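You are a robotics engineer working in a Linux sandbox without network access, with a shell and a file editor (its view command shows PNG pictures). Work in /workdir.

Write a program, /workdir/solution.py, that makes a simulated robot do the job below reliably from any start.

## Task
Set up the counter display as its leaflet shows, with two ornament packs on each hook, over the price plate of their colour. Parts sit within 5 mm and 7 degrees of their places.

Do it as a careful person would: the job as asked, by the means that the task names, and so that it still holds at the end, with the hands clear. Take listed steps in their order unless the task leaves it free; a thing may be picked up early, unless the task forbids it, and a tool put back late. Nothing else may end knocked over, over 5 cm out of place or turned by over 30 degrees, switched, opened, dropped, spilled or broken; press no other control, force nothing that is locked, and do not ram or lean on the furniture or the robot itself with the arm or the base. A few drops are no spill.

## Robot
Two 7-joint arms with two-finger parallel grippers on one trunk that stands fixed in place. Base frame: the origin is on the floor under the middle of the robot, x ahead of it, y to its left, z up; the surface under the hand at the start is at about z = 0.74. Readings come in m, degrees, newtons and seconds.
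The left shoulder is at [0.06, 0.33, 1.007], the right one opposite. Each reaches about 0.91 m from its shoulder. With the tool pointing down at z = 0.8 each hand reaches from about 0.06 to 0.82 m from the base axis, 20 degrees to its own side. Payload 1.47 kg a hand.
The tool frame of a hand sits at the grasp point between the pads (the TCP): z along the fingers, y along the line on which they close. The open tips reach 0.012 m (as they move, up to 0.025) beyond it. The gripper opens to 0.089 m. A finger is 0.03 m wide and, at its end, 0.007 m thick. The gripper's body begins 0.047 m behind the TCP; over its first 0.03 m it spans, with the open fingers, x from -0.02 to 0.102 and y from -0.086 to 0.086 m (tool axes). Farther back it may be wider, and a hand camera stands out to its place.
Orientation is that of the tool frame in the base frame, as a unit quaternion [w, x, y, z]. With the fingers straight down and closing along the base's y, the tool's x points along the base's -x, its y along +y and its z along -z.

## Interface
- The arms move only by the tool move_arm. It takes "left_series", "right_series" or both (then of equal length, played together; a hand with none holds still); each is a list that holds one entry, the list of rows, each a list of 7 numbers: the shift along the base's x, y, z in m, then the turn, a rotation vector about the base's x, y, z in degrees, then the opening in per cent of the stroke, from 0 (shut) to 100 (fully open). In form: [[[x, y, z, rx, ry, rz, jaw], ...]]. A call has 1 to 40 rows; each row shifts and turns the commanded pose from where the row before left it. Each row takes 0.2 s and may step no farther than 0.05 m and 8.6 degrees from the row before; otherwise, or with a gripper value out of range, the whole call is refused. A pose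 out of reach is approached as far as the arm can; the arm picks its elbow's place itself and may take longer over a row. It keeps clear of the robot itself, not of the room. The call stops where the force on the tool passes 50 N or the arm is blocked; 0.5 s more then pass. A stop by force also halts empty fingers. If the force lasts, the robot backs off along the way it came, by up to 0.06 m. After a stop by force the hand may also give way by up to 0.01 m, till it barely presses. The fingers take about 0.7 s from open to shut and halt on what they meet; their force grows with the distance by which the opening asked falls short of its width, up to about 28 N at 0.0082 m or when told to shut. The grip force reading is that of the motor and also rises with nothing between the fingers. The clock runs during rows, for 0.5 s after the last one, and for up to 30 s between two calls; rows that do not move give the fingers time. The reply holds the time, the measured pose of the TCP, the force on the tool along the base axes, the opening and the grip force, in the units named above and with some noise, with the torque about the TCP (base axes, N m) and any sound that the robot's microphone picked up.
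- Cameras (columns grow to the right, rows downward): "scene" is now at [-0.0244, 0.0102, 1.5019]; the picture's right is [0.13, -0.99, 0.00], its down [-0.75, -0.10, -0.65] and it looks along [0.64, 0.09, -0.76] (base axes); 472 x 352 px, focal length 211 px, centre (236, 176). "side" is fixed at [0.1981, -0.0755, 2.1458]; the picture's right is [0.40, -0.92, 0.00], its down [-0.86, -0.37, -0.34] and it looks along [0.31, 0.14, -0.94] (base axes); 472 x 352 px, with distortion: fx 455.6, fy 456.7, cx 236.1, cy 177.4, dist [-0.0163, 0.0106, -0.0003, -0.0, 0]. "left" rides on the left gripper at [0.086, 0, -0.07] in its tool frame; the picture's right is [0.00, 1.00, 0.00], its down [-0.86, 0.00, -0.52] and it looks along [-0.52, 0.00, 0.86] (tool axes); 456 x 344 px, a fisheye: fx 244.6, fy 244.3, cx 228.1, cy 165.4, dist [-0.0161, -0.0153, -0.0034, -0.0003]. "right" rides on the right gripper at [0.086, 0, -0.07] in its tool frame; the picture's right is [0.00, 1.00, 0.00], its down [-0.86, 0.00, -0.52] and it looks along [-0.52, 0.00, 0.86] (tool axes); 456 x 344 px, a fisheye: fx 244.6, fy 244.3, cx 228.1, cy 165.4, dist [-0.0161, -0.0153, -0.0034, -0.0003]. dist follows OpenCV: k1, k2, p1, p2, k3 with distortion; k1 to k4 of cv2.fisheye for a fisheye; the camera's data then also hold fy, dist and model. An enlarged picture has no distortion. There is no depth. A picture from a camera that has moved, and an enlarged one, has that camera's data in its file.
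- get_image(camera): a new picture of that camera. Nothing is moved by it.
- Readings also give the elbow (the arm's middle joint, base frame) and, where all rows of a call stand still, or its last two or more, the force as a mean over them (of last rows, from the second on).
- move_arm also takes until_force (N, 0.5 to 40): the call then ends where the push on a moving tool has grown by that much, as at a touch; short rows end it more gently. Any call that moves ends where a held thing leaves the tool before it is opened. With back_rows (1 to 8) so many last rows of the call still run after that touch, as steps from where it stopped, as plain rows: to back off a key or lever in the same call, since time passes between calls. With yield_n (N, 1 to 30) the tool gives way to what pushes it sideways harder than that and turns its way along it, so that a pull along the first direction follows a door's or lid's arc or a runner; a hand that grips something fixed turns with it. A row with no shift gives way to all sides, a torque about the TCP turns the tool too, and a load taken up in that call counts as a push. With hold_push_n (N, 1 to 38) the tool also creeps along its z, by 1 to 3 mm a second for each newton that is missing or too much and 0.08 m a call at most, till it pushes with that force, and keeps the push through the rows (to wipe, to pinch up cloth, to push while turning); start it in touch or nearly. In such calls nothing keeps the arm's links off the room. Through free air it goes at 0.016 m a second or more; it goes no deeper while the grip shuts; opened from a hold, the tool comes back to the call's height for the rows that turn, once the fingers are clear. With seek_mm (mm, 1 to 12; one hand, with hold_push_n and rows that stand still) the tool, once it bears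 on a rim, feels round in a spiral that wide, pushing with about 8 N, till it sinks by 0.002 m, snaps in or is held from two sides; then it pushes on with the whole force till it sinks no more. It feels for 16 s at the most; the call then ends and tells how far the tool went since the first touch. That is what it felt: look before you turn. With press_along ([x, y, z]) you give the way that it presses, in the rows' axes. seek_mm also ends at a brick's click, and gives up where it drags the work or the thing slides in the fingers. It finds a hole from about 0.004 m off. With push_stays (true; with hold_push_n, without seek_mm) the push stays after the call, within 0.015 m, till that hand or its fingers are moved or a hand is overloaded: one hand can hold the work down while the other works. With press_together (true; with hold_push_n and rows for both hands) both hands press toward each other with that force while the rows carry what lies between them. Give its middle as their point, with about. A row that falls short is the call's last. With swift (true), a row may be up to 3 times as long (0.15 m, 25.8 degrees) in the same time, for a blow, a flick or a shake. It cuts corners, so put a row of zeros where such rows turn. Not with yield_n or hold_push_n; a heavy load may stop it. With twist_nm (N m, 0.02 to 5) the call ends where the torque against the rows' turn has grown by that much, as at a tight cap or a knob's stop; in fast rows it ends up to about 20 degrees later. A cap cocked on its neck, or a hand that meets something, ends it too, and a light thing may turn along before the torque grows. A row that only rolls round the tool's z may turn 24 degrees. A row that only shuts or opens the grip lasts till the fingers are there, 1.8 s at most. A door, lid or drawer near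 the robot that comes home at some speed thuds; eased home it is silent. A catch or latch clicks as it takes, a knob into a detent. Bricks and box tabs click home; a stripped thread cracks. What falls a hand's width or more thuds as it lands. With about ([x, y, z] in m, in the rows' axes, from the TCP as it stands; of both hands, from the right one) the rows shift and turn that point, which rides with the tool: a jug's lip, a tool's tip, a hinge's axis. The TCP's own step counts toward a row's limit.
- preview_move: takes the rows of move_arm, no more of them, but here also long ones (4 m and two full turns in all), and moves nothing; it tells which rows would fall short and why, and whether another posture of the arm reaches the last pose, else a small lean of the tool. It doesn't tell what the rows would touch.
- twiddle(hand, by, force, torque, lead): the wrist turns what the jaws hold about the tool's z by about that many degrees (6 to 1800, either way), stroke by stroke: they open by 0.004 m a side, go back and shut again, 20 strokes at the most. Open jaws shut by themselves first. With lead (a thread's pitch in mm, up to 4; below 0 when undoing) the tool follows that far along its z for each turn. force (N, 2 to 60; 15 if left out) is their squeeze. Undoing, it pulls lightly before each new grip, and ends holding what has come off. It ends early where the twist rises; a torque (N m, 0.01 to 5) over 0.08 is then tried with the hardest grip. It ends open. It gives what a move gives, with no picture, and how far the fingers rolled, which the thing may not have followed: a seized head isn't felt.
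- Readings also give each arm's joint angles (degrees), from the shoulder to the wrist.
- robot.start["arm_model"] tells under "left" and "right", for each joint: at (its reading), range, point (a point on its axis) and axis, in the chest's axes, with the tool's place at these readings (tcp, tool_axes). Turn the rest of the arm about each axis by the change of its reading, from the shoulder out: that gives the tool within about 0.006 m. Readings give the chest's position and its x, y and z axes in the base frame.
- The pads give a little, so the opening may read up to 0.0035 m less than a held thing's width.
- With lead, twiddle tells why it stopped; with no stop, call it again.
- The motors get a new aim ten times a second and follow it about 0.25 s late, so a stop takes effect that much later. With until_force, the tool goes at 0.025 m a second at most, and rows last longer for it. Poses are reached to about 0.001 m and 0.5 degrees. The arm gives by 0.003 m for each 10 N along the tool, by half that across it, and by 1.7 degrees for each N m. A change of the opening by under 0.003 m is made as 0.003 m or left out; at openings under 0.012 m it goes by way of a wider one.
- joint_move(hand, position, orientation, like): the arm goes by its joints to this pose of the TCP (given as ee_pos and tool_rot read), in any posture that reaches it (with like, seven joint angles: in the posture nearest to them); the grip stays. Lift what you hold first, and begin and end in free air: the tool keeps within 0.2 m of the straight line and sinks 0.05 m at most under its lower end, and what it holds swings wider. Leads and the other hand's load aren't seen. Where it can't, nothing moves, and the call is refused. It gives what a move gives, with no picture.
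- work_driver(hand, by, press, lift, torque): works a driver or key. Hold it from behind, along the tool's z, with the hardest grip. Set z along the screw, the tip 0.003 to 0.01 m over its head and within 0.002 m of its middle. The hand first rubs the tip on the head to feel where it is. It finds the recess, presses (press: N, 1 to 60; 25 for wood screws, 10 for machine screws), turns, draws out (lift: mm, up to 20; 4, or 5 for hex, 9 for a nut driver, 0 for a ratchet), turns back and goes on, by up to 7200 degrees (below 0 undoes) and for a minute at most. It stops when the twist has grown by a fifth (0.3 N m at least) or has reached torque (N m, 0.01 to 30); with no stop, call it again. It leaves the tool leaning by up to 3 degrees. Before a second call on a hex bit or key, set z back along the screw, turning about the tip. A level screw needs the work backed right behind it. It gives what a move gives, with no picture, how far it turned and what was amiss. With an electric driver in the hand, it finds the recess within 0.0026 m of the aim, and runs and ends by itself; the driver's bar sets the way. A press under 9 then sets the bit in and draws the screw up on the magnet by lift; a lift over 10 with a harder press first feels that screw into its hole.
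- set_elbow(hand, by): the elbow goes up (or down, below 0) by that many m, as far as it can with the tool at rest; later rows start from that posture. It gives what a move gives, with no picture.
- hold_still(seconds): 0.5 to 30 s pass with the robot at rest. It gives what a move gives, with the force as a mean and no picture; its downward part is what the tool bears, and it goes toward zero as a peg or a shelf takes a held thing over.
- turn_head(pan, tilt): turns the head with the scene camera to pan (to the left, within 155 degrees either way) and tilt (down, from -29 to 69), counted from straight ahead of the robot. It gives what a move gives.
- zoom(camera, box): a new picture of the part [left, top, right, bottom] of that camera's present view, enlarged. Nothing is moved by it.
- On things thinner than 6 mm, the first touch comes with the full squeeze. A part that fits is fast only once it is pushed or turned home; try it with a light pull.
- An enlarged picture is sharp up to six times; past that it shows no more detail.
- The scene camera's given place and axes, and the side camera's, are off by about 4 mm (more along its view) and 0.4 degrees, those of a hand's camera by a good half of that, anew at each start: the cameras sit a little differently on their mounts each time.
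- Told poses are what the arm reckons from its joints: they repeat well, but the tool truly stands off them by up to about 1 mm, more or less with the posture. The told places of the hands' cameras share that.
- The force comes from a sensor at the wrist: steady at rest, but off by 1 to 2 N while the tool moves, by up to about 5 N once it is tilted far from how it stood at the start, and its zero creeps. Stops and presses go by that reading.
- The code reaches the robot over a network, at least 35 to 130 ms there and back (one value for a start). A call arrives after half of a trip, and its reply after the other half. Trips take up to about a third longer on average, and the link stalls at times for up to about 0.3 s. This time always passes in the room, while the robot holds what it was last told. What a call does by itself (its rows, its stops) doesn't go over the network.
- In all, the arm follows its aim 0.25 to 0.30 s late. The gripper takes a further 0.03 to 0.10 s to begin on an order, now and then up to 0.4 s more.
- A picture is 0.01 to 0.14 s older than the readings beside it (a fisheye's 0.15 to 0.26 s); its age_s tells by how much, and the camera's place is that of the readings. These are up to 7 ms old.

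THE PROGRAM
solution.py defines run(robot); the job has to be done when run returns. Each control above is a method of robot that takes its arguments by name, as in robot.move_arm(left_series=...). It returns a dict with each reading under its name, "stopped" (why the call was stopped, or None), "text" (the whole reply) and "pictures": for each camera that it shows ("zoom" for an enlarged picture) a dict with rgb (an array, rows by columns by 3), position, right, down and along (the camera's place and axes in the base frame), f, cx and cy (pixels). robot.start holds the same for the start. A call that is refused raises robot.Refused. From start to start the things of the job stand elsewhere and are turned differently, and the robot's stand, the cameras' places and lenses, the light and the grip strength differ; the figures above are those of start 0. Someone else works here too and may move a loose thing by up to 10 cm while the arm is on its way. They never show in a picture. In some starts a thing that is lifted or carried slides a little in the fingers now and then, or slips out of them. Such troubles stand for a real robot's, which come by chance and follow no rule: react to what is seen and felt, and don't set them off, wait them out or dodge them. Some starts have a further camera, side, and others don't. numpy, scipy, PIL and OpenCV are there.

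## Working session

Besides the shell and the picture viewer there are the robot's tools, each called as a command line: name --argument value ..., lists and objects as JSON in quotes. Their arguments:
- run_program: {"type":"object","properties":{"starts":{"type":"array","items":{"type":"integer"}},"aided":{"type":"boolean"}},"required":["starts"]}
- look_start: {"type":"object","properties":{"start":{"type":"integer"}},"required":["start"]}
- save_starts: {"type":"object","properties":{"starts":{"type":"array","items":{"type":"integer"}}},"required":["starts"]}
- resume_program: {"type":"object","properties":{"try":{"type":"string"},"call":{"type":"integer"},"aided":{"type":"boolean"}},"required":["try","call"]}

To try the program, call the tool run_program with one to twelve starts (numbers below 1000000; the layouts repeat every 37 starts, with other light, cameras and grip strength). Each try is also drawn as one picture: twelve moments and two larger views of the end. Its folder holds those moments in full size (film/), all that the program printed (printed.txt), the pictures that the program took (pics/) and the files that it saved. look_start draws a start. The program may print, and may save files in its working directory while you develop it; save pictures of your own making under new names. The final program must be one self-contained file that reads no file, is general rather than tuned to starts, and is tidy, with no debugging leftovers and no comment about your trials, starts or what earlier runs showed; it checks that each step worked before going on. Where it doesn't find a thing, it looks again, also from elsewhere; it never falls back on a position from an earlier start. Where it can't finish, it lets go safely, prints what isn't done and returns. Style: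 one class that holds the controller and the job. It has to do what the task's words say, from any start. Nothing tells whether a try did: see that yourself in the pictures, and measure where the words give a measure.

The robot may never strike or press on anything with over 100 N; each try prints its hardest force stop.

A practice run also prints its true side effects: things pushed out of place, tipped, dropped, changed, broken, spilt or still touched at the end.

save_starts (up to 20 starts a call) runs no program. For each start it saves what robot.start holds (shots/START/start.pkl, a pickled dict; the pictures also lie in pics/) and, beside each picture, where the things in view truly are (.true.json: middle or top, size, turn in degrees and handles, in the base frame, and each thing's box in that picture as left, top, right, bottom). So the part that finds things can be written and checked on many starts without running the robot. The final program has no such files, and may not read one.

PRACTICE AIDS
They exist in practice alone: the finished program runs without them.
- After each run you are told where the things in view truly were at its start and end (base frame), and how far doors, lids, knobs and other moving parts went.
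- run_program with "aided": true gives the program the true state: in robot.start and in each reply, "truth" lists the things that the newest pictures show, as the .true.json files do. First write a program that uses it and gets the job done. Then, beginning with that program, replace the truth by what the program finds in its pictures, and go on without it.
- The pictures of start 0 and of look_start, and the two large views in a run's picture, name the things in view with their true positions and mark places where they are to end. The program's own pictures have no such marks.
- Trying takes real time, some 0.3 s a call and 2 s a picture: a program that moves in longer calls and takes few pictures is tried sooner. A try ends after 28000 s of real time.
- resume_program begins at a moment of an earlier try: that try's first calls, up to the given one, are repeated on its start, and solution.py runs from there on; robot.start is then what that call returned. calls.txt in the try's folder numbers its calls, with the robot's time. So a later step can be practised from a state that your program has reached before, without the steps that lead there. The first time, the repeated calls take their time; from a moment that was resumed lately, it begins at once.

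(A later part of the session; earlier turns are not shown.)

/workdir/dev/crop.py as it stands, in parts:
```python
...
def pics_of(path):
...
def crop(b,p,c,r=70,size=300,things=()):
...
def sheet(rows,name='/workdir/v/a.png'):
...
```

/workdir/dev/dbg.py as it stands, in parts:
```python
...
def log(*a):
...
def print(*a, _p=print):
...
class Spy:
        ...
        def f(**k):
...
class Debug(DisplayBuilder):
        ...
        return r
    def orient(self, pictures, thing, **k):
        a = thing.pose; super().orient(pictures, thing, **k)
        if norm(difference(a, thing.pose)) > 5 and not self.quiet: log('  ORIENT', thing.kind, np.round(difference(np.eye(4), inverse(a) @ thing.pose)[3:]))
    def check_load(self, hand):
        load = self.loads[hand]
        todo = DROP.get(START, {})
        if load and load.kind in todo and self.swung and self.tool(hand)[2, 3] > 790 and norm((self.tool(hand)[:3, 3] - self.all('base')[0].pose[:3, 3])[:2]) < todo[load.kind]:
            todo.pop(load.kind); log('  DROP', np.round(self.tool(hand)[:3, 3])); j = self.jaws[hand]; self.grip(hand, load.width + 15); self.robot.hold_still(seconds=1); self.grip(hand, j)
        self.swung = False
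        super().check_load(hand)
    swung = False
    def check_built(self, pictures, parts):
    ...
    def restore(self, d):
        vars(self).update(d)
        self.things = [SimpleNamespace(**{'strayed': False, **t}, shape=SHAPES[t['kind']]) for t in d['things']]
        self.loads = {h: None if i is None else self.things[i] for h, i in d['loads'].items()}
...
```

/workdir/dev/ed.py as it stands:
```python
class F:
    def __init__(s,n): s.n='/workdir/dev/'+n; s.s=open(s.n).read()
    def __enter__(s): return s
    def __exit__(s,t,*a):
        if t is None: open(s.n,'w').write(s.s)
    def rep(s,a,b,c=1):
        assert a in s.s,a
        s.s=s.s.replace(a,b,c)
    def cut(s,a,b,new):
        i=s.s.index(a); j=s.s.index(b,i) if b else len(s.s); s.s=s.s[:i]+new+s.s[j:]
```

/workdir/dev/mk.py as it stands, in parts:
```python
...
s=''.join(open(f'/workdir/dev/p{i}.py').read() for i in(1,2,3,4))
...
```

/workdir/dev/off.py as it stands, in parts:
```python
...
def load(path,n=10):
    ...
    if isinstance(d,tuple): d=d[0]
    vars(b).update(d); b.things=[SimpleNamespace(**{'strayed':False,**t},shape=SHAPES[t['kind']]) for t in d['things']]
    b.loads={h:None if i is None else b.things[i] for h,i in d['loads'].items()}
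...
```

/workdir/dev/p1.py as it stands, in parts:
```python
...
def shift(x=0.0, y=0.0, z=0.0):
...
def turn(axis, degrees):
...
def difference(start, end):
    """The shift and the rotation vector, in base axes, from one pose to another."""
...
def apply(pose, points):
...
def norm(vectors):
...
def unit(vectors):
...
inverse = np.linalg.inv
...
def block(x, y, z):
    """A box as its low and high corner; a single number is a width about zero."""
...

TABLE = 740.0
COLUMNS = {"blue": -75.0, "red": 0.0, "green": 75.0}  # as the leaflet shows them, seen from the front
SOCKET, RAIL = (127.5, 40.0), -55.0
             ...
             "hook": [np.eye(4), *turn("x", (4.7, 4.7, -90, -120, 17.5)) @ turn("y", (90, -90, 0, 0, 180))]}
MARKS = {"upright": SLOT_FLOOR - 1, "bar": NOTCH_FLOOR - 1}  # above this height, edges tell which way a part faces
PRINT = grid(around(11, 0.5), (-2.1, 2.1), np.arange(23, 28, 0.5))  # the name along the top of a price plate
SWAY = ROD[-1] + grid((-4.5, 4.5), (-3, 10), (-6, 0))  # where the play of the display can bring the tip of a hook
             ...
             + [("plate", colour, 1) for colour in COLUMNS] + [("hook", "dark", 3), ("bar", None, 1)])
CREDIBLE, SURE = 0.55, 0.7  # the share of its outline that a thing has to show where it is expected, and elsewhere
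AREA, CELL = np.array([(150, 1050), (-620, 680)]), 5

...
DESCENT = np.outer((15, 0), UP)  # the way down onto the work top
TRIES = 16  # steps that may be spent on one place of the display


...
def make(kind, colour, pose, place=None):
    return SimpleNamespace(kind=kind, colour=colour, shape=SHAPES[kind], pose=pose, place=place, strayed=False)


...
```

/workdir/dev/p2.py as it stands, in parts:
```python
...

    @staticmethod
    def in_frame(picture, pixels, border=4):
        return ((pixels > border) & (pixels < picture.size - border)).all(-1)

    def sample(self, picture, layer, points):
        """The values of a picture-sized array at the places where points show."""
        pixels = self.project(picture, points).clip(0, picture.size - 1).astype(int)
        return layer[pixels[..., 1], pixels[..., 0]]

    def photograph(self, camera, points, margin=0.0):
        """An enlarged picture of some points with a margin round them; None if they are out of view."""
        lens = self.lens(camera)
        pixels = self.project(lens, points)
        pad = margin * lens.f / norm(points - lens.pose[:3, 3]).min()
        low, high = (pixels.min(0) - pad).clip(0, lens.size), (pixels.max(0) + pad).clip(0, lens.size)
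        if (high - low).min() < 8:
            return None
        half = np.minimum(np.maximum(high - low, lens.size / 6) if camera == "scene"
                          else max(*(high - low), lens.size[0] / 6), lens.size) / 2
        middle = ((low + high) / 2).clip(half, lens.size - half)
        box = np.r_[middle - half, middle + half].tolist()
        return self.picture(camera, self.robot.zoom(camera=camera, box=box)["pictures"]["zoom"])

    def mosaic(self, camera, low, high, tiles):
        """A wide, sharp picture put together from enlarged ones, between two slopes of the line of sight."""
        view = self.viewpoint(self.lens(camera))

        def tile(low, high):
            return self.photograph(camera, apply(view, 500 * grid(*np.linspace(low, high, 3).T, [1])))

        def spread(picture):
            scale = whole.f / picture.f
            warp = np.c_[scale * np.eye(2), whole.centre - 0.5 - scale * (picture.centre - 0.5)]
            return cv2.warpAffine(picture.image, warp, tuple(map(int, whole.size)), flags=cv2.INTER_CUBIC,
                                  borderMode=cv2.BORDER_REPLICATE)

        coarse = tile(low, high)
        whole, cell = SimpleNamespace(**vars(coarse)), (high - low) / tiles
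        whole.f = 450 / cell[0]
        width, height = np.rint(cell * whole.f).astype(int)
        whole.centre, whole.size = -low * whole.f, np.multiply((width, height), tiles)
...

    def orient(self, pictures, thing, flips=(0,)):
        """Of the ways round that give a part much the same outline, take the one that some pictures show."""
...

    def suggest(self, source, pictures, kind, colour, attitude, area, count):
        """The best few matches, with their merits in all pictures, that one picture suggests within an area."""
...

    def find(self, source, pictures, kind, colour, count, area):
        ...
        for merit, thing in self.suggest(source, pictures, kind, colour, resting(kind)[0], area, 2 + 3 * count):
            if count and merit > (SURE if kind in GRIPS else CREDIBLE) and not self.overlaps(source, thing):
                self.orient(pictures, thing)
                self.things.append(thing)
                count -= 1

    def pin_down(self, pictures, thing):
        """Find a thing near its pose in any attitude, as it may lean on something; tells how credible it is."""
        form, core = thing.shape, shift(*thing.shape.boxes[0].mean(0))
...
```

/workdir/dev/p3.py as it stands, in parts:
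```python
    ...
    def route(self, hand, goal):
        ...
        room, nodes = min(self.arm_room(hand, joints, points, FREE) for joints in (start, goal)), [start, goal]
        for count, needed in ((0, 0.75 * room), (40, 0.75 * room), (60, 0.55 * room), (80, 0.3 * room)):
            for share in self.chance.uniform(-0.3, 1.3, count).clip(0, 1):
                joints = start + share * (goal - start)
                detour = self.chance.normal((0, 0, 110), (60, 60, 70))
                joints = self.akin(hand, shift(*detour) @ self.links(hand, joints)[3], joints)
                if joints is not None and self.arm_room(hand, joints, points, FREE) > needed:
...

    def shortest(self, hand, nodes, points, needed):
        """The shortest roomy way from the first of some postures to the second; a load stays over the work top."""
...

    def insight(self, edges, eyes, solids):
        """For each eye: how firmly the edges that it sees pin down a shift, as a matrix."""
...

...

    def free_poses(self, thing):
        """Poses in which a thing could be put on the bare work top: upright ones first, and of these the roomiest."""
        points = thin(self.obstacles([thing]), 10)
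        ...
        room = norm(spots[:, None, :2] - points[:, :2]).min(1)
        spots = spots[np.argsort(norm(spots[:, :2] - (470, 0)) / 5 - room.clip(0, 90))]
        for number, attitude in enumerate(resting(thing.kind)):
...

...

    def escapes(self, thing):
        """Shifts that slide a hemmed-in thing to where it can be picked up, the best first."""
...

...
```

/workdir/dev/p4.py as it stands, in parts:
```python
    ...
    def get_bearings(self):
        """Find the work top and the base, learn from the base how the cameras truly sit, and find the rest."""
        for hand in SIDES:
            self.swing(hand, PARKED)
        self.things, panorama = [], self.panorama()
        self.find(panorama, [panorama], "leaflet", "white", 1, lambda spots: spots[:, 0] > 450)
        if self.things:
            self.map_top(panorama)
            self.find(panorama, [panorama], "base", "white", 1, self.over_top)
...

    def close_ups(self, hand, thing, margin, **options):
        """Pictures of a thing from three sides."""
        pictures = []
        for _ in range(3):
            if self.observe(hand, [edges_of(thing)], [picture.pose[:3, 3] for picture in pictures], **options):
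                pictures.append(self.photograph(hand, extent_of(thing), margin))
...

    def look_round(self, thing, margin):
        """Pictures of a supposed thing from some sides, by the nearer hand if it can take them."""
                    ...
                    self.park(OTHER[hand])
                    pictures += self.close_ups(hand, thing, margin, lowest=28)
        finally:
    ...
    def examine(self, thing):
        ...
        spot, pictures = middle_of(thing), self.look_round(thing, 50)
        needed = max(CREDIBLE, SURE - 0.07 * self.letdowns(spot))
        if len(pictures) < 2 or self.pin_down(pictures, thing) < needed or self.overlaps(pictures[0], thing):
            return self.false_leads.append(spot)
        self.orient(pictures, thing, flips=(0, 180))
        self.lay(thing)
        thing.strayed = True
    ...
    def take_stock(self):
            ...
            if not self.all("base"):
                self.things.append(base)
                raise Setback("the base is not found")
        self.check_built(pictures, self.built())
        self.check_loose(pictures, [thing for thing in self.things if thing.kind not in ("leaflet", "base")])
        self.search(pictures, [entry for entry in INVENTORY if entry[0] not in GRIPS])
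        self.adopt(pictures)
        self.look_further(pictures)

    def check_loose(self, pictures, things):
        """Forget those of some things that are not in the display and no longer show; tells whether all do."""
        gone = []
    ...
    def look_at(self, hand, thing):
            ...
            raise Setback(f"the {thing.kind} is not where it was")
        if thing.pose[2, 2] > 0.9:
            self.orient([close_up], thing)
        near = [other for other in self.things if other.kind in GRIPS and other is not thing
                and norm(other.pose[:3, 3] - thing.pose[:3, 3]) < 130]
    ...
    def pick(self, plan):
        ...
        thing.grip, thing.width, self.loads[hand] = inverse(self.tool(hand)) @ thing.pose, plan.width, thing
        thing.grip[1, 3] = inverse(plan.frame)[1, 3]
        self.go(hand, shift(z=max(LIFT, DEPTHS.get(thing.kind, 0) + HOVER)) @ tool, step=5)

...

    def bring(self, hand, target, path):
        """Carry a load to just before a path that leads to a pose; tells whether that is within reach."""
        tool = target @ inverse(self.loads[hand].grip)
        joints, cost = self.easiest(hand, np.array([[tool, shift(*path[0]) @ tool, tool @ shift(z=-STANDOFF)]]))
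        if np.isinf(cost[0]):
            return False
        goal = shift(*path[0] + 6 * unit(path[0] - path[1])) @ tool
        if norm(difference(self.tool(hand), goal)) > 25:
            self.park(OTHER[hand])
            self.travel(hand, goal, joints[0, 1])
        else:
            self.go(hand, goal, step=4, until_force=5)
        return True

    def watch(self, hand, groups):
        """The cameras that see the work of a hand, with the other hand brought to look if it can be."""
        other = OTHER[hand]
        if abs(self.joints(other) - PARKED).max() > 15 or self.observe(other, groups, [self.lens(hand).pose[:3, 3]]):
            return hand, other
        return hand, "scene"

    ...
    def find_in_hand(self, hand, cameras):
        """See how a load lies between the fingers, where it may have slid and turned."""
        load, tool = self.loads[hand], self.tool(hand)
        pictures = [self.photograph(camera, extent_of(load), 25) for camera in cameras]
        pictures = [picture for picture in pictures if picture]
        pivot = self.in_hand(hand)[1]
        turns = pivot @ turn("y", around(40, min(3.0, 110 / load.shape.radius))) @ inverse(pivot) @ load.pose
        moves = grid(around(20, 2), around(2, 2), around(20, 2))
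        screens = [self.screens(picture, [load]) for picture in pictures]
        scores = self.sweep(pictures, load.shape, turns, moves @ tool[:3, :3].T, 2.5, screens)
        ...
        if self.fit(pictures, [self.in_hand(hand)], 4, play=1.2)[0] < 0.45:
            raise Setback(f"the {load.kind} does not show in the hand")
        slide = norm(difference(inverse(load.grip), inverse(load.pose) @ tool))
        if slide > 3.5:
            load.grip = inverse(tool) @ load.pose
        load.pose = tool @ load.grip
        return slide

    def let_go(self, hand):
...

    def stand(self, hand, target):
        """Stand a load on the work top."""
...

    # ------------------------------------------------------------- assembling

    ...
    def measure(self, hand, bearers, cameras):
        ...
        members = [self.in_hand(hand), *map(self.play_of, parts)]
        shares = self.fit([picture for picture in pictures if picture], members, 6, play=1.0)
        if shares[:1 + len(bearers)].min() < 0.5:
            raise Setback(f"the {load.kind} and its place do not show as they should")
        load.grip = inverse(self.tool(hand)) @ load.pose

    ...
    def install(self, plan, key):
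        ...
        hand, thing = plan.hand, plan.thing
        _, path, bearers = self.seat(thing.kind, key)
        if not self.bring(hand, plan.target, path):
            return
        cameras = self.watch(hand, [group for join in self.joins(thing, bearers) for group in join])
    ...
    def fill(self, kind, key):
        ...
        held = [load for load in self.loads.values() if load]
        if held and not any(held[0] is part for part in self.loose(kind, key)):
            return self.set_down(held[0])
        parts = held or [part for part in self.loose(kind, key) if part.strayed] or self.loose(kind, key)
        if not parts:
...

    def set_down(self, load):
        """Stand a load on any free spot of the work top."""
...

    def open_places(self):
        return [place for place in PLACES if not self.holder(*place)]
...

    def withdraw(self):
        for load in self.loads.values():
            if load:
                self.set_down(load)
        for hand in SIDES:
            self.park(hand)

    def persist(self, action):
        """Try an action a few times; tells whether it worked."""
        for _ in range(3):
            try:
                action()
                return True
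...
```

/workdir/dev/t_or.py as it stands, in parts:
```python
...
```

View /workdir/v/a.png

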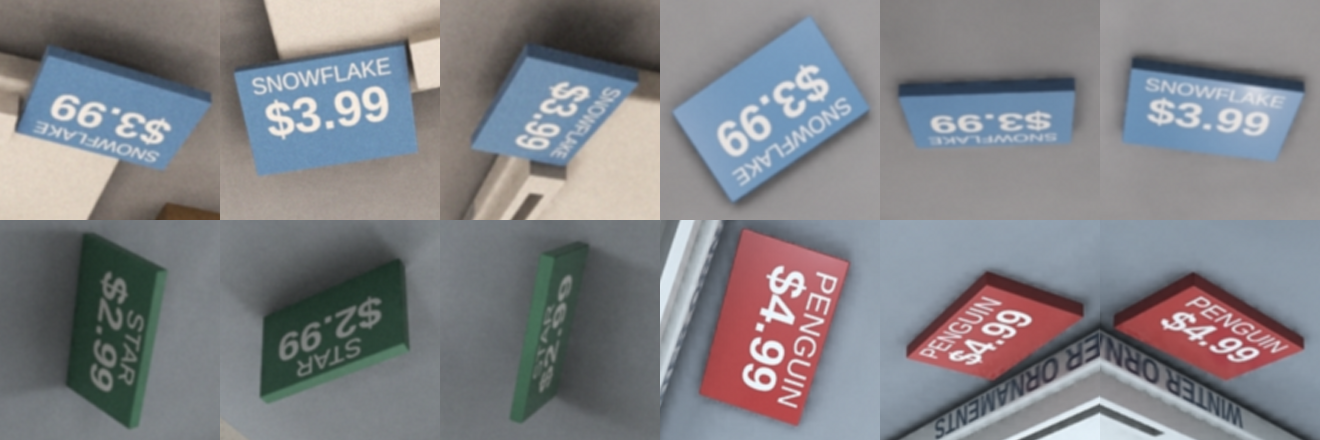

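```bash
cd /workdir/dev; cat > t_or3.py <<'E'
exec(open('t_or.py').read())
def marks(form):
    envelope = np.array([form.faces.min(0), form.faces.max(0)])
    outer = (abs(form.edges[:, None, :3] - envelope).min(1) < 1.5) & (abs(form.edges[:, 3:6]) < 0.5)
    return SimpleNamespace(boxes=form.boxes, edges=form.edges[outer.sum(1) < 2], envelope=shape([envelope]))
MARKS={k:marks(SHAPES[k]) for k in('upright','bar')}
def evidence(self,picture,thing,poses,tau=0.4):
    screens, form = self.screens(picture, [thing]), MARKS[thing.kind]
    size = norm(middle_of(thing) - picture.pose[:3, 3]) / picture.f
    _, plain, across, weights = self.outline(picture, form.envelope, thing.pose, screens)
    offset = self.best_shift(picture, plain, across, weights, max(2, 3 / size)) if len(plain)>5 else 0
    out=[]
    for pose in poses:
        _, pixels, normals, _ = self.outline(picture, form, pose, screens)
        alone = ((norm(pixels[:, None] - plain) > max(3,1.5/size)) | (abs(normals @ across.T) < 0.8)).all(1)
        if not alone.any(): out.append((0,0)); continue
        off,strength=self.nearest_edges(picture, pixels[alone]+offset, normals[alone], max(1.5,1/size))
        out.append((int(((strength>2.5)&(abs(off)<max(1.5,1/size))).sum()),int(alone.sum())))
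    return np.array(out)
def lookalikes(thing):
    middle = shift(*thing.shape.middle)
    rolls = turn("z", (0, 90, 180, 270) if thing.kind == "upright" else [0])
    return (thing.pose @ middle @ turn("y", (0,180))[:, None] @ rolls @ inverse(middle)).reshape(-1, 4, 4)
if __name__=='__main__':
  rows=[]
  for c,pose in pickle.load(open('/workdir/dev/pinned.pkl','rb'))[4:]:
    b,pics,t=pin(f'/workdir/runs/{c}.pkl'); t.pose=pose; P=lookalikes(t)
    E=np.array([evidence(b,p,t,P) for p in pics]); S=(E[...,0]-0.4*E[...,1]).sum(0)
    print(c,' '.join('%d/%d'%tuple(x) for x in E.sum(0)),S.round())
    t.pose=P[S.argmax()]; t.shape=SimpleNamespace(**{**vars(t.shape),'edges':MARKS[t.kind].edges})
    rows.append([crop(b,p,middle_of(t),90 if t.kind!='bar' else 140,228,[t]) for p in pics])
  rows.append([])
  sheet([rows[i]+rows[i+1] for i in range(0,len(rows)-1,2)])
E
python3 t_or3.py
```

```text
024_start7/pin0123 0/44 3/22 3/38 1/116 0/31 0/0 0/35 111/117 [-18.  -6. -12. -45. -12.   0. -14.  64.]
025_start13/pin0229 2/28 3/46 3/127 1/55 110/118 10/40 11/12 14/36 [ -9. -15. -48. -21.  63.  -6.   6.  -0.]
025_start19/pin0117 1/31 2/101 4/4 0/0 2/24 25/134 5/64 31/31 [-11. -38.   2.   0.  -8. -29. -21.  19.]
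025_start19/pin0189 0/0 6/108 5/10 0/0 23/34 28/132 41/45 10/23 [  0. -37.   1.   0.   9. -25.  23.   1.]
025_start7/pin0120 4/31 2/109 9/23 0/0 3/55 6/123 9/61 0/26 [ -8. -42.  -0.   0. -19. -43. -15. -10.]
025_start9/pin0286 13/20 22/85 117/124 10/25 6/121 1/90 0/27 11/58 [  5. -12.  67.   0. -42. -35. -11. -12.]
025_start3/pin0227 77/95 46/109 [39.  2.]
```

View /workdir/v/a.png

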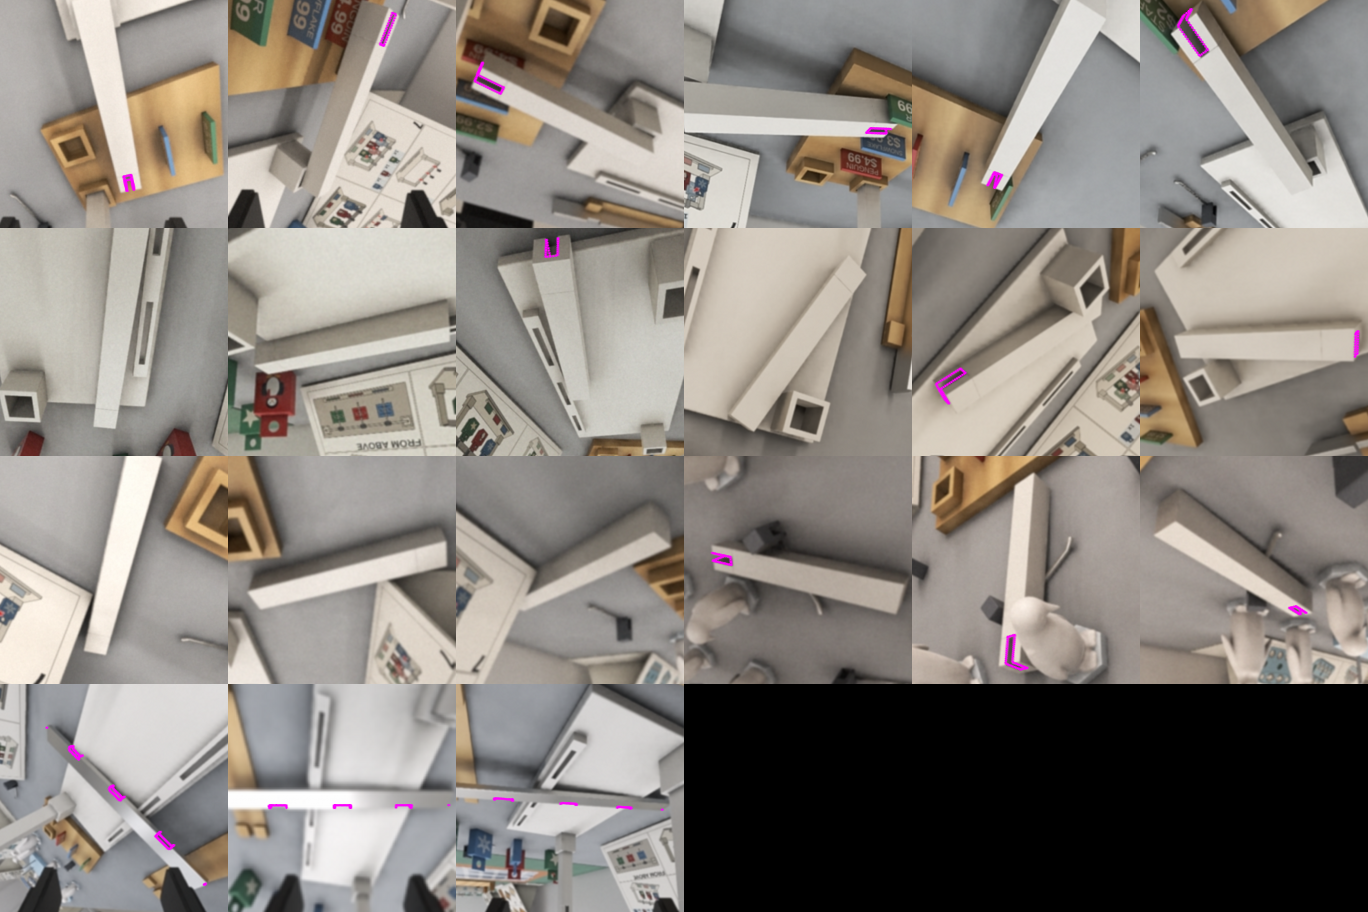

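```bash
cd /workdir; ls runs/025_start5/pics | sed -n '150,156p'; cat runs/025_start5/pics/$(ls runs/025_start5/pics | grep zoom.json | sed -n 70p) | tr -d ' \n' | cut -c1-500; echo; sed -n 78,92p runs/025_start5/calls.txt; grep -n "==" runs/025_start5/log.txt | head -3
```

```text
1093_zoom.png
1096_zoom.json
1096_zoom.png
1097_zoom.json
1097_zoom.png
1098_zoom.json
1098_zoom.png
{"position":[0.7668,0.1517,1.0149],"right":[0.2317,-0.6028,0.7635],"down":[-0.7118,0.43,0.5555],"along":[-0.6631,-0.6721,-0.3295],"f":910.0,"cx":312.2,"cy":441.4,"age_s":0.164}

78 77.3 s joint_move
79 79.7 s joint_move
80 111.9 s move_arm
81 114.5 s joint_move
82 116.0 s joint_move
83 117.3 s joint_move
84 119.0 s move_arm
85 119.1 s zoom
86 119.1 s zoom
87 123.0 s move_arm
88 124.3 s move_arm
89 126.7 s move_arm
90 128.0 s move_arm
91 130.6 s joint_move
92 132.7 s joint_move
9:== #79 t80 cpu56 real255 upright -1
19:== #115 t165 cpu66 real369 upright 1
28:== #149 t221 cpu76 real468 bar 0
```

```bash
cd /workdir/dev; cp -r /workdir/dev /workdir/dev_bak25 2>/dev/null; python3 - <<'E'
from ed import F
with F('p1.py') as f:
    f.rep('''TABLE = 740.0
''','''def marks(form):
    """Those edges of a shape by which it differs from the plain block round it, and that block."""
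    bounds = np.array([form.faces.min(0), form.faces.max(0)])
    outer = (abs(form.edges[:, None, :3] - bounds).min(1) < 1.5) & (abs(form.edges[:, 3:6]) < 0.5)
    return SimpleNamespace(boxes=form.boxes, edges=form.edges[outer.sum(1) < 2], plain=shape([bounds]))


TABLE = 740.0
''')
    f.rep('''MARKS = {"upright": SLOT_FLOOR - 1, "bar": NOTCH_FLOOR - 1}  # above this height, edges tell which way a part faces
''','''MARKS = {kind: marks(SHAPES[kind]) for kind in ("upright", "bar")}
# The turns about its middle that leave a part's outline much the same.
LOOKALIKES = {"upright": (turn("y", (0, 180))[:, None] @ turn("z", (0, 90, 180, 270))).reshape(-1, 4, 4),
              "bar": turn("y", (0, 180)), "plate": turn("y", (0, 180))}
''')
with F('p2.py') as f:
    f.cut('    def orient(self','    def suggest(self','''    @staticmethod
    def lookalikes(thing):
        middle = shift(*thing.shape.middle)
        return thing.pose @ middle @ LOOKALIKES[thing.kind] @ inverse(middle)

    def evidence(self, picture, thing):
        """For each way round that a part may be: how much a picture speaks for its slot or notches, or against."""
        form, screens, scores = MARKS[thing.kind], self.screens(picture, [thing]), []
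        reach = max(1.5, picture.f / norm(middle_of(thing) - picture.pose[:3, 3]))
        _, plain, across, weights = self.outline(picture, form.plain, thing.pose, screens)
        offset = self.best_shift(picture, plain, across, weights, 3 * reach) if len(plain) else 0
        for pose in self.lookalikes(thing):
            _, pixels, normals, _ = self.outline(picture, form, pose, screens)
            telling = ((norm(pixels[:, None] - plain) > 2 * reach) | (abs(normals @ across.T) < 0.8)).all(1)
            scores.append(0)
            if telling.any():
                miss, strength = self.nearest_edges(picture, pixels[telling] + offset, normals[telling], reach)
                scores[-1] = (((strength > 2.5) & (abs(miss) < reach)) - 0.55).sum()
        return np.array(scores)

    def orient(self, pictures, thing, doubt=6):
        """Turn an upright or the bar the way round that some pictures show; tells whether they leave no doubt."""
        if thing.kind not in MARKS:
            return True
        poses = self.lookalikes(thing)
        scores = sum((self.evidence(picture, thing) for picture in self.showing(pictures, thing)), np.zeros(len(poses)))
        thing.why2 = scores
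        if scores.max() > scores[0] + doubt:
            thing.pose = poses[scores.argmax()]
        return scores.max() > max(np.sort(scores)[-2], 0) + 10

    def read_plate(self, pictures, plate):
        """Turn a price plate so that the line of print that some pictures show is at its top."""
        poses, contrasts = self.lookalikes(plate), np.zeros(2)
        for picture, (k, pose) in product(self.showing(pictures, plate), enumerate(poses)):
            points, solids = apply(pose, PRINT), [(pose, plate.shape.boxes), *self.screens(picture, [plate])]
            seen = ~self.hidden(points, self.viewpoint(picture)[:3, 3], solids)
            if seen.mean() > 0.2:
                contrasts[k] += self.sample(picture, self.colours(picture)[0], points[seen]).std()
        plate.pose = poses[contrasts.argmax()]

''')
E
cat > t_or4.py <<'E'
exec(open('t_or.py').read())
import json,re
def zoom_of(b,d,n):
    j=json.load(open(f'{d}/pics/{n:03d}_zoom.json')); j['rgb']=cv2.imread(f'{d}/pics/{n:03d}_zoom.png')[:,:,::-1]
    eye=1000*np.array(j['position']); return j,eye
for d in sys.argv[1:]:
    d='/workdir/runs/'+d
    S=sorted(glob.glob(d+'/search*.pkl'))[0]; sts=sorted(glob.glob(d+'/state*.pkl'))
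    b=load(sts[0]); pics=pics_of(S); out=[]
    for t in b.all('upright')+b.all('bar'):
        b.orient(pics,t); out.append(str(t.why2.round().astype(int)))
    print(d[-11:],'survey',*out)
    L=open(d+'/log.txt').read()
    for m in re.finditer(r'== #(\d+) .* (upright|bar) \S+\n pick (\w+) \w+ \[ *(\S+) +(\S+)',L):
        n=int(m[1]); b=load(f'{d}/state{n:04d}.pkl'); t=min(b.all(m[2]),key=lambda t:norm(t.pose[:2,3]-[float(m[4]),float(m[5])]))
        k=next(k for k in range(n+1,n+40) if os.path.exists(f'{d}/pics/{k:03d}_zoom.json')); j,eye=zoom_of(b,d,k)
        p=b.picture(m[3],j); tool=p.pose@inverse(b.eyes[m[3]]); p.arms=[(tool,hand_boxes(34 if m[2]=='upright' else 20)[:-3])]
        r=b.recognise([p],t,14,swing=12); b.orient([p],t); print('    look',m[2],round(r,2),t.why2.round().astype(int))
E
python3 t_or4.py 024_start39 024_start41 024_start43 024_start44 024_start45 024_start58 025_start5 025_start21 024_start2 2>&1 | sed 's/  */ /g'
```

```text
024_start39 survey [ 39 -12 -3 -40 -2 0 0 10] [ 60 -46 3 -27 0 6 2 0] [ 63 -13]
 look upright 0.0 [0 0 0 0 0 0 0 0]
 look upright 0.0 [0 0 0 0 0 0 0 0]
 look bar 0.0 [0 0]
024_start41 survey [ 25 -20 -3 -19 1 2 0 3] [ 32 -10 -3 -9 -3 1 0 -2] [ 90 -22]
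 look upright 0.0 [0 0 0 0 0 0 0 0]
 look upright 0.0 [0 0 0 0 0 0 0 0]
 look bar 0.0 [0 0]
024_start43 survey [ 51 -23 -7 -43 7 0 3 6] [ 57 -47 11 -32 -2 9 1 0] [22 -9]
 look upright 0.91 [24 4 11 2 0 0 0 0]
 look upright 0.86 [ 25 -20 -5 -16 0 9 0 0]
 look upright 0.85 [ 25 -12 1 -17 0 4 5 0]
 look bar 0.0 [0 0]
024_start44 survey [ 40 -43 1 -54 7 -2 4 4] [ 64 -51 -12 -43 -4 2 -8 7] [42 -2]
 look upright 0.83 [ 0 0 -3 0 -1 0 0 0]
 look upright 0.0 [0 0 0 0 0 0 0 0]
 look bar 0.82 [8 4]
024_start45 survey [ 46 -42 7 -5 -1 7 3 0] [ 37 -13 3 -44 2 0 2 3] [79 16]
 look upright 0.0 [0 0 0 0 0 0 0 0]
 look upright 0.95 [ 17 -5 -11 -17 3 0 0 -2]
 look bar 0.68 [11 -1]
024_start58 survey [ 25 -22 1 -27 0 -4 11 2] [ 22 -27 -2 -17 1 7 12 -6] [-30 -13]
 look upright 0.0 [0 0 0 0 0 0 0 0]
 look upright 0.0 [0 0 0 0 0 0 0 0]
/025_start5 survey [ 46 -36 -15 -9 2 10 -3 0] [ 66 -16 1 -41 3 0 3 12] [19 -6]
 look upright 0.81 [23 0 11 0 0 0 4 0]
 look upright 0.89 [ 0 -12 -15 0 2 1 0 0]
 look bar 0.0 [0 0]
025_start21 survey [ 38 -17 -5 -58 1 0 2 10] [ 55 -52 5 -23 -1 10 4 0] [17 -9]
 look upright 0.82 [ 0 0 -15 0 -3 0 0 0]
 look upright 0.94 [14 0 0 -3 0 0 0 0]
 look bar 0.0 [0 0]
/024_start2 survey [ 46 -19 -5 -39 1 0 -3 2] [-11 -44 -7 -36 1 2 0 -7] [53 1]
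 look upright 0.34 [-3 0 0 0 0 0 2 0]
 look upright 0.91 [ 0 -19 -1 0 0 -5 0 0]
 look bar 0.72 [ 8 -2]
```

```bash
cd /workdir/dev; cat >> t_or4.py <<'E'
        if r>.6:
            t.shape=SimpleNamespace(**{**vars(t.shape),'edges':MARKS[t.kind].edges}); ims=globals().setdefault('ims',[]); ims.append(crop(b,p,apply(t.pose,(0,0,140)) if t.kind=='upright' else middle_of(t),30 if t.kind=='upright' else 100,220,[t]))
sheet([ims[i:i+6] for i in range(0,len(ims),6)])
E
python3 t_or4.py 024_start44 025_start5 025_start21 024_start2 024_start43 2>&1 | sed 's/  */ /g' | grep -v " 0.0 "
```

```text
024_start44 survey [ 40 -43 1 -54 7 -2 4 4] [ 64 -51 -12 -43 -4 2 -8 7] [42 -2]
 look bar 0.82 [8 4]
/025_start5 survey [ 46 -36 -15 -9 2 10 -3 0] [ 66 -16 1 -41 3 0 3 12] [19 -6]
 look upright 0.89 [ 0 -12 -15 0 2 1 0 0]
025_start21 survey [ 38 -17 -5 -58 1 0 2 10] [ 55 -52 5 -23 -1 10 4 0] [17 -9]
/024_start2 survey [ 46 -19 -5 -39 1 0 -3 2] [-11 -44 -7 -36 1 2 0 -7] [53 1]
 look bar 0.72 [ 8 -2]
024_start43 survey [ 51 -23 -7 -43 7 0 3 6] [ 57 -47 11 -32 -2 9 1 0] [22 -9]
 look upright 0.86 [ 25 -20 -5 -16 0 9 0 0]
 look upright 0.85 [ 25 -12 1 -17 0 4 5 0]
```

View /workdir/v/a.png

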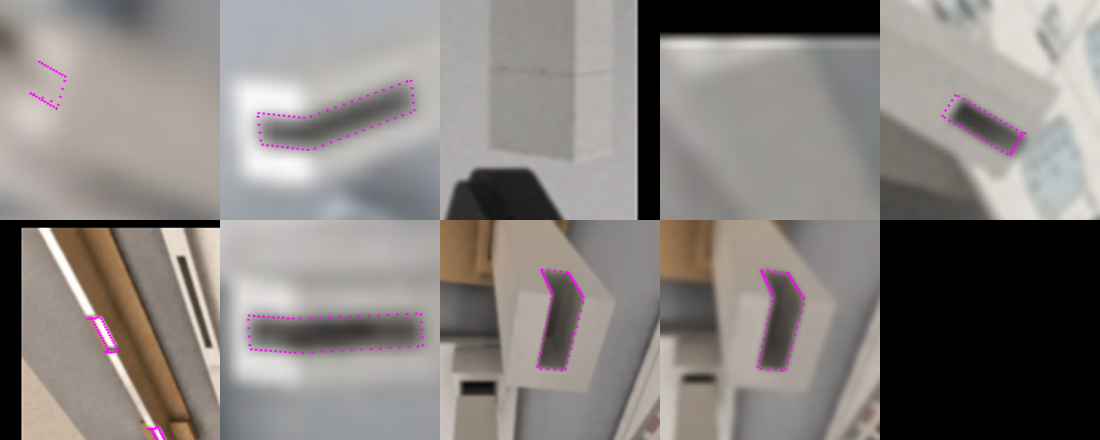

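```bash
cd /workdir/dev; python3 - <<'E'
exec(open('t_or.py').read())
d='/workdir/runs/024_start2'
S=sorted(glob.glob(d+'/search*.pkl'))[0]; sts=sorted(glob.glob(d+'/state*.pkl'))
b=load(sts[0]); pics=pics_of(S); t=b.all('upright')[1]
for p in b.showing(pics,t): print(b.evidence(p,t).round())
sheet([[crop(b,p,apply(t.pose,(0,0,130)),40,300,[t]) for p in b.showing(pics,t)]])
E
```

```text
[ -3. -12.   2.   1.   0.   2.   0.   0.]
[ -1. -23.   1. -11.   0.   0.   0.   0.]
[ -6.  -9. -10. -27.   0.   0.   0.  -7.]
[0. 0. 0. 0. 1. 0. 0. 0.]
```

View /workdir/v/a.png

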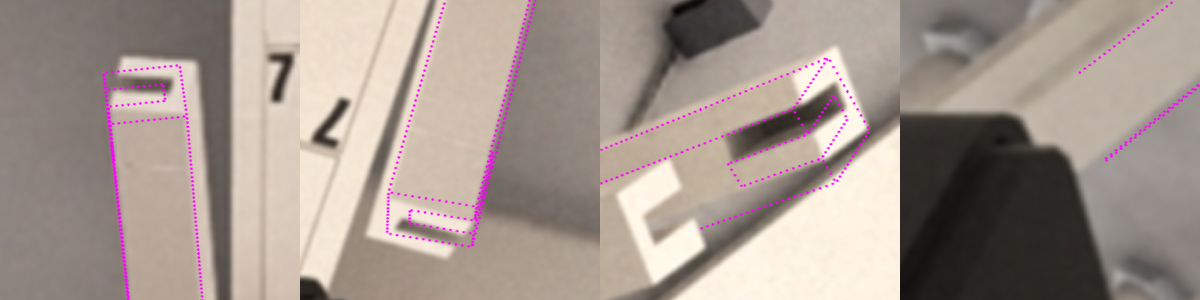

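```bash
cd /workdir/dev; python3 - <<'E'
from ed import F
with F('p1.py') as f:
    f.rep('''    return SimpleNamespace(kind=kind, colour=colour, shape=SHAPES[kind], pose=pose, place=place, strayed=False)''',
'''    """A thing; its trust is the weight of the evidence for the way round that it is taken to be."""
    return SimpleNamespace(kind=kind, colour=colour, shape=SHAPES[kind], pose=pose, place=place, strayed=False, trust=0)''')
    f.rep('''CREDIBLE, SURE = 0.55, 0.7  # the share of its outline that a thing has to show where it is expected, and elsewhere
''','''CREDIBLE = 0.55  # the share of its outline that a thing has to show
SURE = dict.fromkeys(("upright", "bar", "plate", "pack"), 0.7)  # more of these, as other things look like them
''')
    f.rep('''TRIES = 16  # steps that may be spent on one place of the display
''','''TRIES, TRIES_A_GRIP = 24, 4  # steps that may be spent on one place of the display, and with one grip
''')
with F('p2.py') as f:
    f.cut('    def orient(self','    def read_plate(self','''    def orient(self, pictures, thing, turn_over=True):
        """Turn an upright or the bar the way round that some pictures and all earlier ones speak for."""
        if thing.kind in MARKS:
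            poses = self.lookalikes(thing)
            scores = sum((self.evidence(picture, thing) for picture in self.showing(pictures, thing)),
                         thing.trust * np.eye(len(poses))[0])
            scores[len(poses) // 2:] -= 0 if turn_over else 1000
            thing.pose, thing.trust = poses[scores.argmax()], np.clip(np.diff(np.sort(scores))[-1], 4, 30)

''')
    f.rep('''            if count and merit > (SURE if kind in GRIPS else CREDIBLE) and not self.overlaps(source, thing):
                self.orient(pictures, thing)''','''            if count and merit > SURE.get(kind, CREDIBLE) and not self.overlaps(source, thing):
                self.orient(pictures, thing, turn_over=False)''')
with F('p3.py') as f:
    f.rep('''        for count, needed in ((0, 0.75 * room), (40, 0.75 * room), (60, 0.55 * room), (80, 0.3 * room)):
''','''        stages = (30 if self.loads[hand] else 0, 0.75 * room), (40, 0.75 * room), (60, 0.55 * room), (80, 0.3 * room)
        for count, needed in stages:
''')
    f.rep('''                detour = self.chance.normal((0, 0, 110), (60, 60, 70))
''','''                detour = self.chance.normal((0, 0, 2.5 * min(count, 45)), (60, 60, 70))
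''')
    f.cut('    def shortest(self','    def insight(self','''    def hazard(self, hand, postures):
        """What it would cost if a load fell in some postures: from high up, off the work top or on other things."""
        spots = self.links(hand, postures)[3][:, :3, 3]
        others = np.vstack([thin(self.clutter * (1, 1, 0), 20), (0, 0, 0)])
        nearest = norm(spots[:, None] * (1, 1, 0) - others).min(1)
        return ((spots[:, 2] - TABLE) / 80 + 4 * ~self.over_top(spots, 70) + 4 * (nearest < 90)).sum()

    def shortest(self, hand, nodes, points, needed):
        """The shortest roomy way from the first of some postures to the second; for a load, also the safest."""
        spans, checked = norm((nodes[:, None] - nodes) * JOINT_WEIGHTS) + 20, set()
        lengths = spans.copy()
        while True:
            distances, previous = dijkstra(lengths, indices=1, return_predecessors=True)
            if distances[0] > 1e5:
                return None
            path = [0]
            while path[-1] != 1:
                path.append(previous[path[-1]])
            unchecked = set(zip(path, path[1:])) - checked
            if not unchecked:
                return path
            for a, b in unchecked:
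                between = np.linspace(nodes[a], nodes[b], int(spans[a, b] / 3))[1:]
                if self.loads[hand] and lengths[a, b] == spans[a, b]:
                    lengths[a, b] = lengths[b, a] = spans[a, b] + self.hazard(hand, between)
                elif all(self.arm_room(hand, joints, points, needed + 1) > needed
                         for joints in self.chance.permutation(between)):
                    checked |= {(a, b), (b, a)}
                else:
                    lengths[a, b] = lengths[b, a] = 1e6
                    break

''')
    f.rep('''    def free_poses(self, thing):
        """Poses in which a thing could be put on the bare work top: upright ones first, and of these the roomiest."""''',
'''    def free_poses(self, thing, near=(470, 0)):
        """Poses in which a thing could be put on the bare work top: upright ones first, roomy and near a spot."""''')
    f.rep("spots[:, :2] - (470, 0))","spots[:, :2] - near)")
    f.rep('''    def escapes(self, thing):''','''    def plan_rest(self, hand):
        """A way to put a load down on its hand's side of the work top."""
        load = self.loads[hand]
        for pose in self.free_poses(load, (480, 250 * SIDES[hand])):
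            plan = self.plan(self.takings(load), pose, DESCENT)
            if np.isfinite(plan.cost):
                return plan
        raise Setback(f"there is no free spot for the {load.kind}")

    def escapes(self, thing):''')
with F('p4.py') as f:
    f.rep('''    def close_ups(self, hand, thing, margin, **options):
        """Pictures of a thing from three sides."""
        pictures = []
        for _ in range(3):
            if self.observe(hand, [edges_of(thing)], [picture.pose[:3, 3] for picture in pictures], **options):''',
'''    def close_ups(self, hand, thing, margin, detail=None, **options):
        """Pictures of a thing from three sides, chosen to show it or a detail of it."""
        pictures, edges = [], edges_of(SimpleNamespace(pose=thing.pose, shape=detail or thing.shape))
        for _ in range(3):
            if self.observe(hand, [edges], [picture.pose[:3, 3] for picture in pictures], **options):''')
    f.rep('''    def look_round(self, thing, margin):''','''    def look_round(self, thing, margin, detail=None):''')
    f.rep("self.close_ups(hand, thing, margin, lowest=28)","self.close_ups(hand, thing, margin, detail, lowest=28)")
    f.rep('''        needed = max(CREDIBLE, SURE - 0.07 * self.letdowns(spot))''','''        needed = max(CREDIBLE, SURE.get(thing.kind, 0) - 0.07 * self.letdowns(spot))''')
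    f.rep('''        self.orient(pictures, thing, flips=(0, 180))
        self.lay(thing)''','''        self.orient(pictures, thing)
        if thing.kind in MARKS and thing.trust < 15:
            self.orient(self.look_round(thing, 30, MARKS[thing.kind]), thing)
        elif thing.kind == "plate":
            self.read_plate(pictures, thing)
        self.lay(thing)''')
    f.rep('''        for hand in SIDES:
            self.park(hand)
        pictures, base = [self.panorama()], self.all("base")[0]''','''        for hand in SIDES:
            if self.loads[hand]:
                self.bring(hand, self.plan_rest(hand).target, DESCENT)
            else:
                self.park(hand)
        pictures, base = [self.panorama()], self.all("base")[0]''')
    f.rep('''                self.things.append(base)
                raise Setback("the base is not found")''','''                self.things.append(base)
                self.withdraw()
                raise Setback("the base is not found")''')
    f.rep('''        self.adopt(pictures)
        self.look_further(pictures)
''','''        self.adopt(pictures)
        if self.missing():
            self.withdraw()
            self.look_further(pictures)
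''')
    f.rep('''        if thing.pose[2, 2] > 0.9:
            self.orient([close_up], thing)
''','''        self.orient([close_up], thing)
''')
    f.rep('''        thing.grip[1, 3] = inverse(plan.frame)[1, 3]
''','''        thing.grip[1, 3], thing.tries = inverse(plan.frame)[1, 3], 0
''')
    f.cut('    def bring(self','    def watch(self','''    def bring(self, hand, target, path):
        """Carry a load to just before a path that leads to a pose; tells whether it got there."""
        load = self.loads[hand]
        tool = target @ inverse(load.grip)
        joints, cost = self.easiest(hand, np.array([[tool, shift(*path[0]) @ tool, tool @ shift(z=-STANDOFF)]]))
        if np.isinf(cost[0]):
            return False
        goal = shift(*path[0] + 6 * unit(path[0] - path[1])) @ tool
        if norm(difference(self.tool(hand), goal)) > 25:
            self.park(OTHER[hand])
            self.travel(hand, *self.way_out(hand, goal, joints[0, 1]))
        gate = self.aims[hand]
        if not self.glide(hand, [goal], step=5, until_force=4):
            return True
        self.go(hand, gate, step=10)
        if self.find_in_hand(hand, self.watch(hand, [edges_of(load)])) < 4:
            raise Setback(f"something is in the way of the {load.kind}")
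        return False

''')
    f.rep('''        """See how a load lies between the fingers, where it may have slid and turned."""''',
'''        """See how a load lies between the fingers; tells how far it has slid and turned, without end if unseen."""''')
    f.rep('''            raise Setback(f"the {load.kind} does not show in the hand")
''','''            load.pose = tool @ load.grip
            return np.inf
''')
    f.cut('    def stand(self','    # ------------------------------------------------------------- assembling','''    def lower(self, hand):
        """Lower a load until it meets something, and leave it there."""
        height = extent_of(self.loads[hand])[:, 2].min() - TABLE
        self.glide(hand, [shift(z=-height - 5) @ self.tool(hand)], step=1.5, until_force=2.5)
        self.let_go(hand)

    def stand(self, hand, target):
        """Stand a load on the work top."""
        load = self.loads[hand]
        if self.bring(hand, target, DESCENT) and not 6 < self.find_in_hand(hand, self.watch(hand, [edges_of(load)])) < 99:
            self.go(hand, shift(z=12) @ target @ inverse(load.grip), step=4, until_force=5)
            self.lower(hand)
            load.pose = target
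            self.look_at(hand, load)

''')
    f.rep('''        shares = self.fit([picture for picture in pictures if picture], members, 6, play=1.0)
        if shares[:1 + len(bearers)].min() < 0.5:
            raise Setback(f"the {load.kind} and its place do not show as they should")
''','''        pictures = [picture for picture in pictures if picture]
        if self.fit(pictures, members, 6, play=1.0)[:1 + len(bearers)].min() < 0.5:
            raise Setback(f"the {load.kind} and its place do not show as they should")
        self.orient(pictures, load)
''')
    f.rep('''        _, path, bearers = self.seat(thing.kind, key)
        if not self.bring(hand, plan.target, path):''','''        _, path, bearers = self.seat(thing.kind, key)
        thing.tries += 1
        if not self.bring(hand, plan.target, path):''')
    f.rep('''        if held and not any(held[0] is part for part in self.loose(kind, key)):
            return self.set_down(held[0])
''','''        if held and not any(held[0] is part and part.tries < TRIES_A_GRIP for part in self.loose(kind, key)):
            return self.withdraw()
''')
    f.cut('    def set_down(self','    def open_places(self','')
    f.cut('    def withdraw(self','    def persist(self','''    def withdraw(self):
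        """Put down what is held, and park both hands."""
        for hand in SIDES:
            for _ in range(3):
                if self.loads[hand]:
                    self.stand(hand, self.plan_rest(hand).target)
            if self.loads[hand]:
                self.lower(hand)
        for hand in SIDES:
            self.park(hand)

''')
with F('dbg.py') as f:
    f.rep('''    def orient(self, pictures, thing, **k):
        a = thing.pose; super().orient(pictures, thing, **k)
        if norm(difference(a, thing.pose)) > 5 and not self.quiet: log('  ORIENT', thing.kind, np.round(difference(np.eye(4), inverse(a) @ thing.pose)[3:]))''',
'''    def orient(self, pictures, thing, **k):
        a, t = thing.pose, thing.trust; super().orient(pictures, thing, **k)
        if thing.kind in MARKS and not self.quiet:
            if norm(difference(a, thing.pose)) > 5: log('  ORIENT', thing.kind, np.round(difference(np.eye(4), inverse(a) @ thing.pose)[3:]), 'trust %.0f>%.0f' % (t, thing.trust))
            elif thing.trust < 25: log('  trust %.0f>%.0f' % (t, thing.trust))
    def route(self, hand, goal):
        r = super().route(hand, goal)
        if self.loads[hand]:
            q = np.vstack([np.linspace(a, b, 12) for a, b in zip(r, r[1:])]); s = self.links(hand, q)[3] @ self.loads[hand].grip @ np.r_[self.loads[hand].shape.middle, 1]
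            log('  carry', len(r) - 1, 'top %.0f' % s[:, 2].max(), 'edge' * int((~self.over_top(s, 50)).any()))
        return r''')
    f.rep("SimpleNamespace(**{'strayed': False, **t}","SimpleNamespace(**{'strayed': False, 'trust': 10, 'tries': 0, **t}")
with F('off.py') as f:
    f.rep("{'strayed':False,**t}","{'strayed':False,'trust':10,'tries':0,**t}")
E
grep -n "set_down\|flips" p*.py dbg.py; cat t_route.py | head -40; cat mkdrop.py mk.py
```

```text
exec(open('/workdir/dev/off.py').read())
for path in ('021_start39/upset0369','021_start44/upset0345'):
    b=load('/workdir/runs/%s.pkl'%path)
    for h in SIDES:
        if abs(b.joints(h)-PARKED).max()<15: continue
        print(path,h,np.round(b.joints(h)),np.round(b.tool(h)[:3,3]),'load',b.loads[h] and b.loads[h].kind,'room',b.arm_room(h,b.joints(h),b.surroundings(h),50))
        q0=b.joints(h)
        for i in range(3):
            setq(b,h,q0); t=time.time()
            g,q=b.way_out(h,b.tool(h),b.joints(h)); print(' gate',np.round(difference(b.tool(h),g))); setq(b,h,q)
            try: print('  ',len(b.route(h,PARKED)),'%.1fs'%(time.time()-t))
            except Setback as e: print('  ',e)
import pickle,sys
D=eval(sys.argv[1])
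out={round(pickle.load(open(f'/workdir/shots/{n}/start.pkl','rb'))['left_ee_pos'][0]*1e4):v for n,v in D.items()}
assert len(out)==len(D)
open('/workdir/dev/drop.txt','w').write('DROP = %r\n'%out); print(out)
import sys,zlib,base64
a=dict(x.split('=',1) for x in sys.argv[1:] if '=' in x)
s=''.join(open(f'/workdir/dev/p{i}.py').read() for i in(1,2,3,4))
if 'final' not in sys.argv:
    s+=open('/workdir/dev/dbg.py').read()
    r=a.get('resume')
    s+='VERBOSE=%s\nSTOP=%s\nRESUME=%r\nRESUME_AT=%s\n'%(a.get('v','0'),a.get('stop','None'),r and base64.b64encode(zlib.compress(open(r,'rb').read())),r and int(r[-8:-4]))
    if r: s+='ARM_MODEL=%r\n'%__import__('pickle').load(open('/workdir/dev/arm_model.pkl','rb'))
    if 'extra' in a: s+=open(a['extra']).read()
open('/workdir/solution.py','w').write(s); compile(s,'s','exec'); print(len(s.splitlines()),'lines')
```

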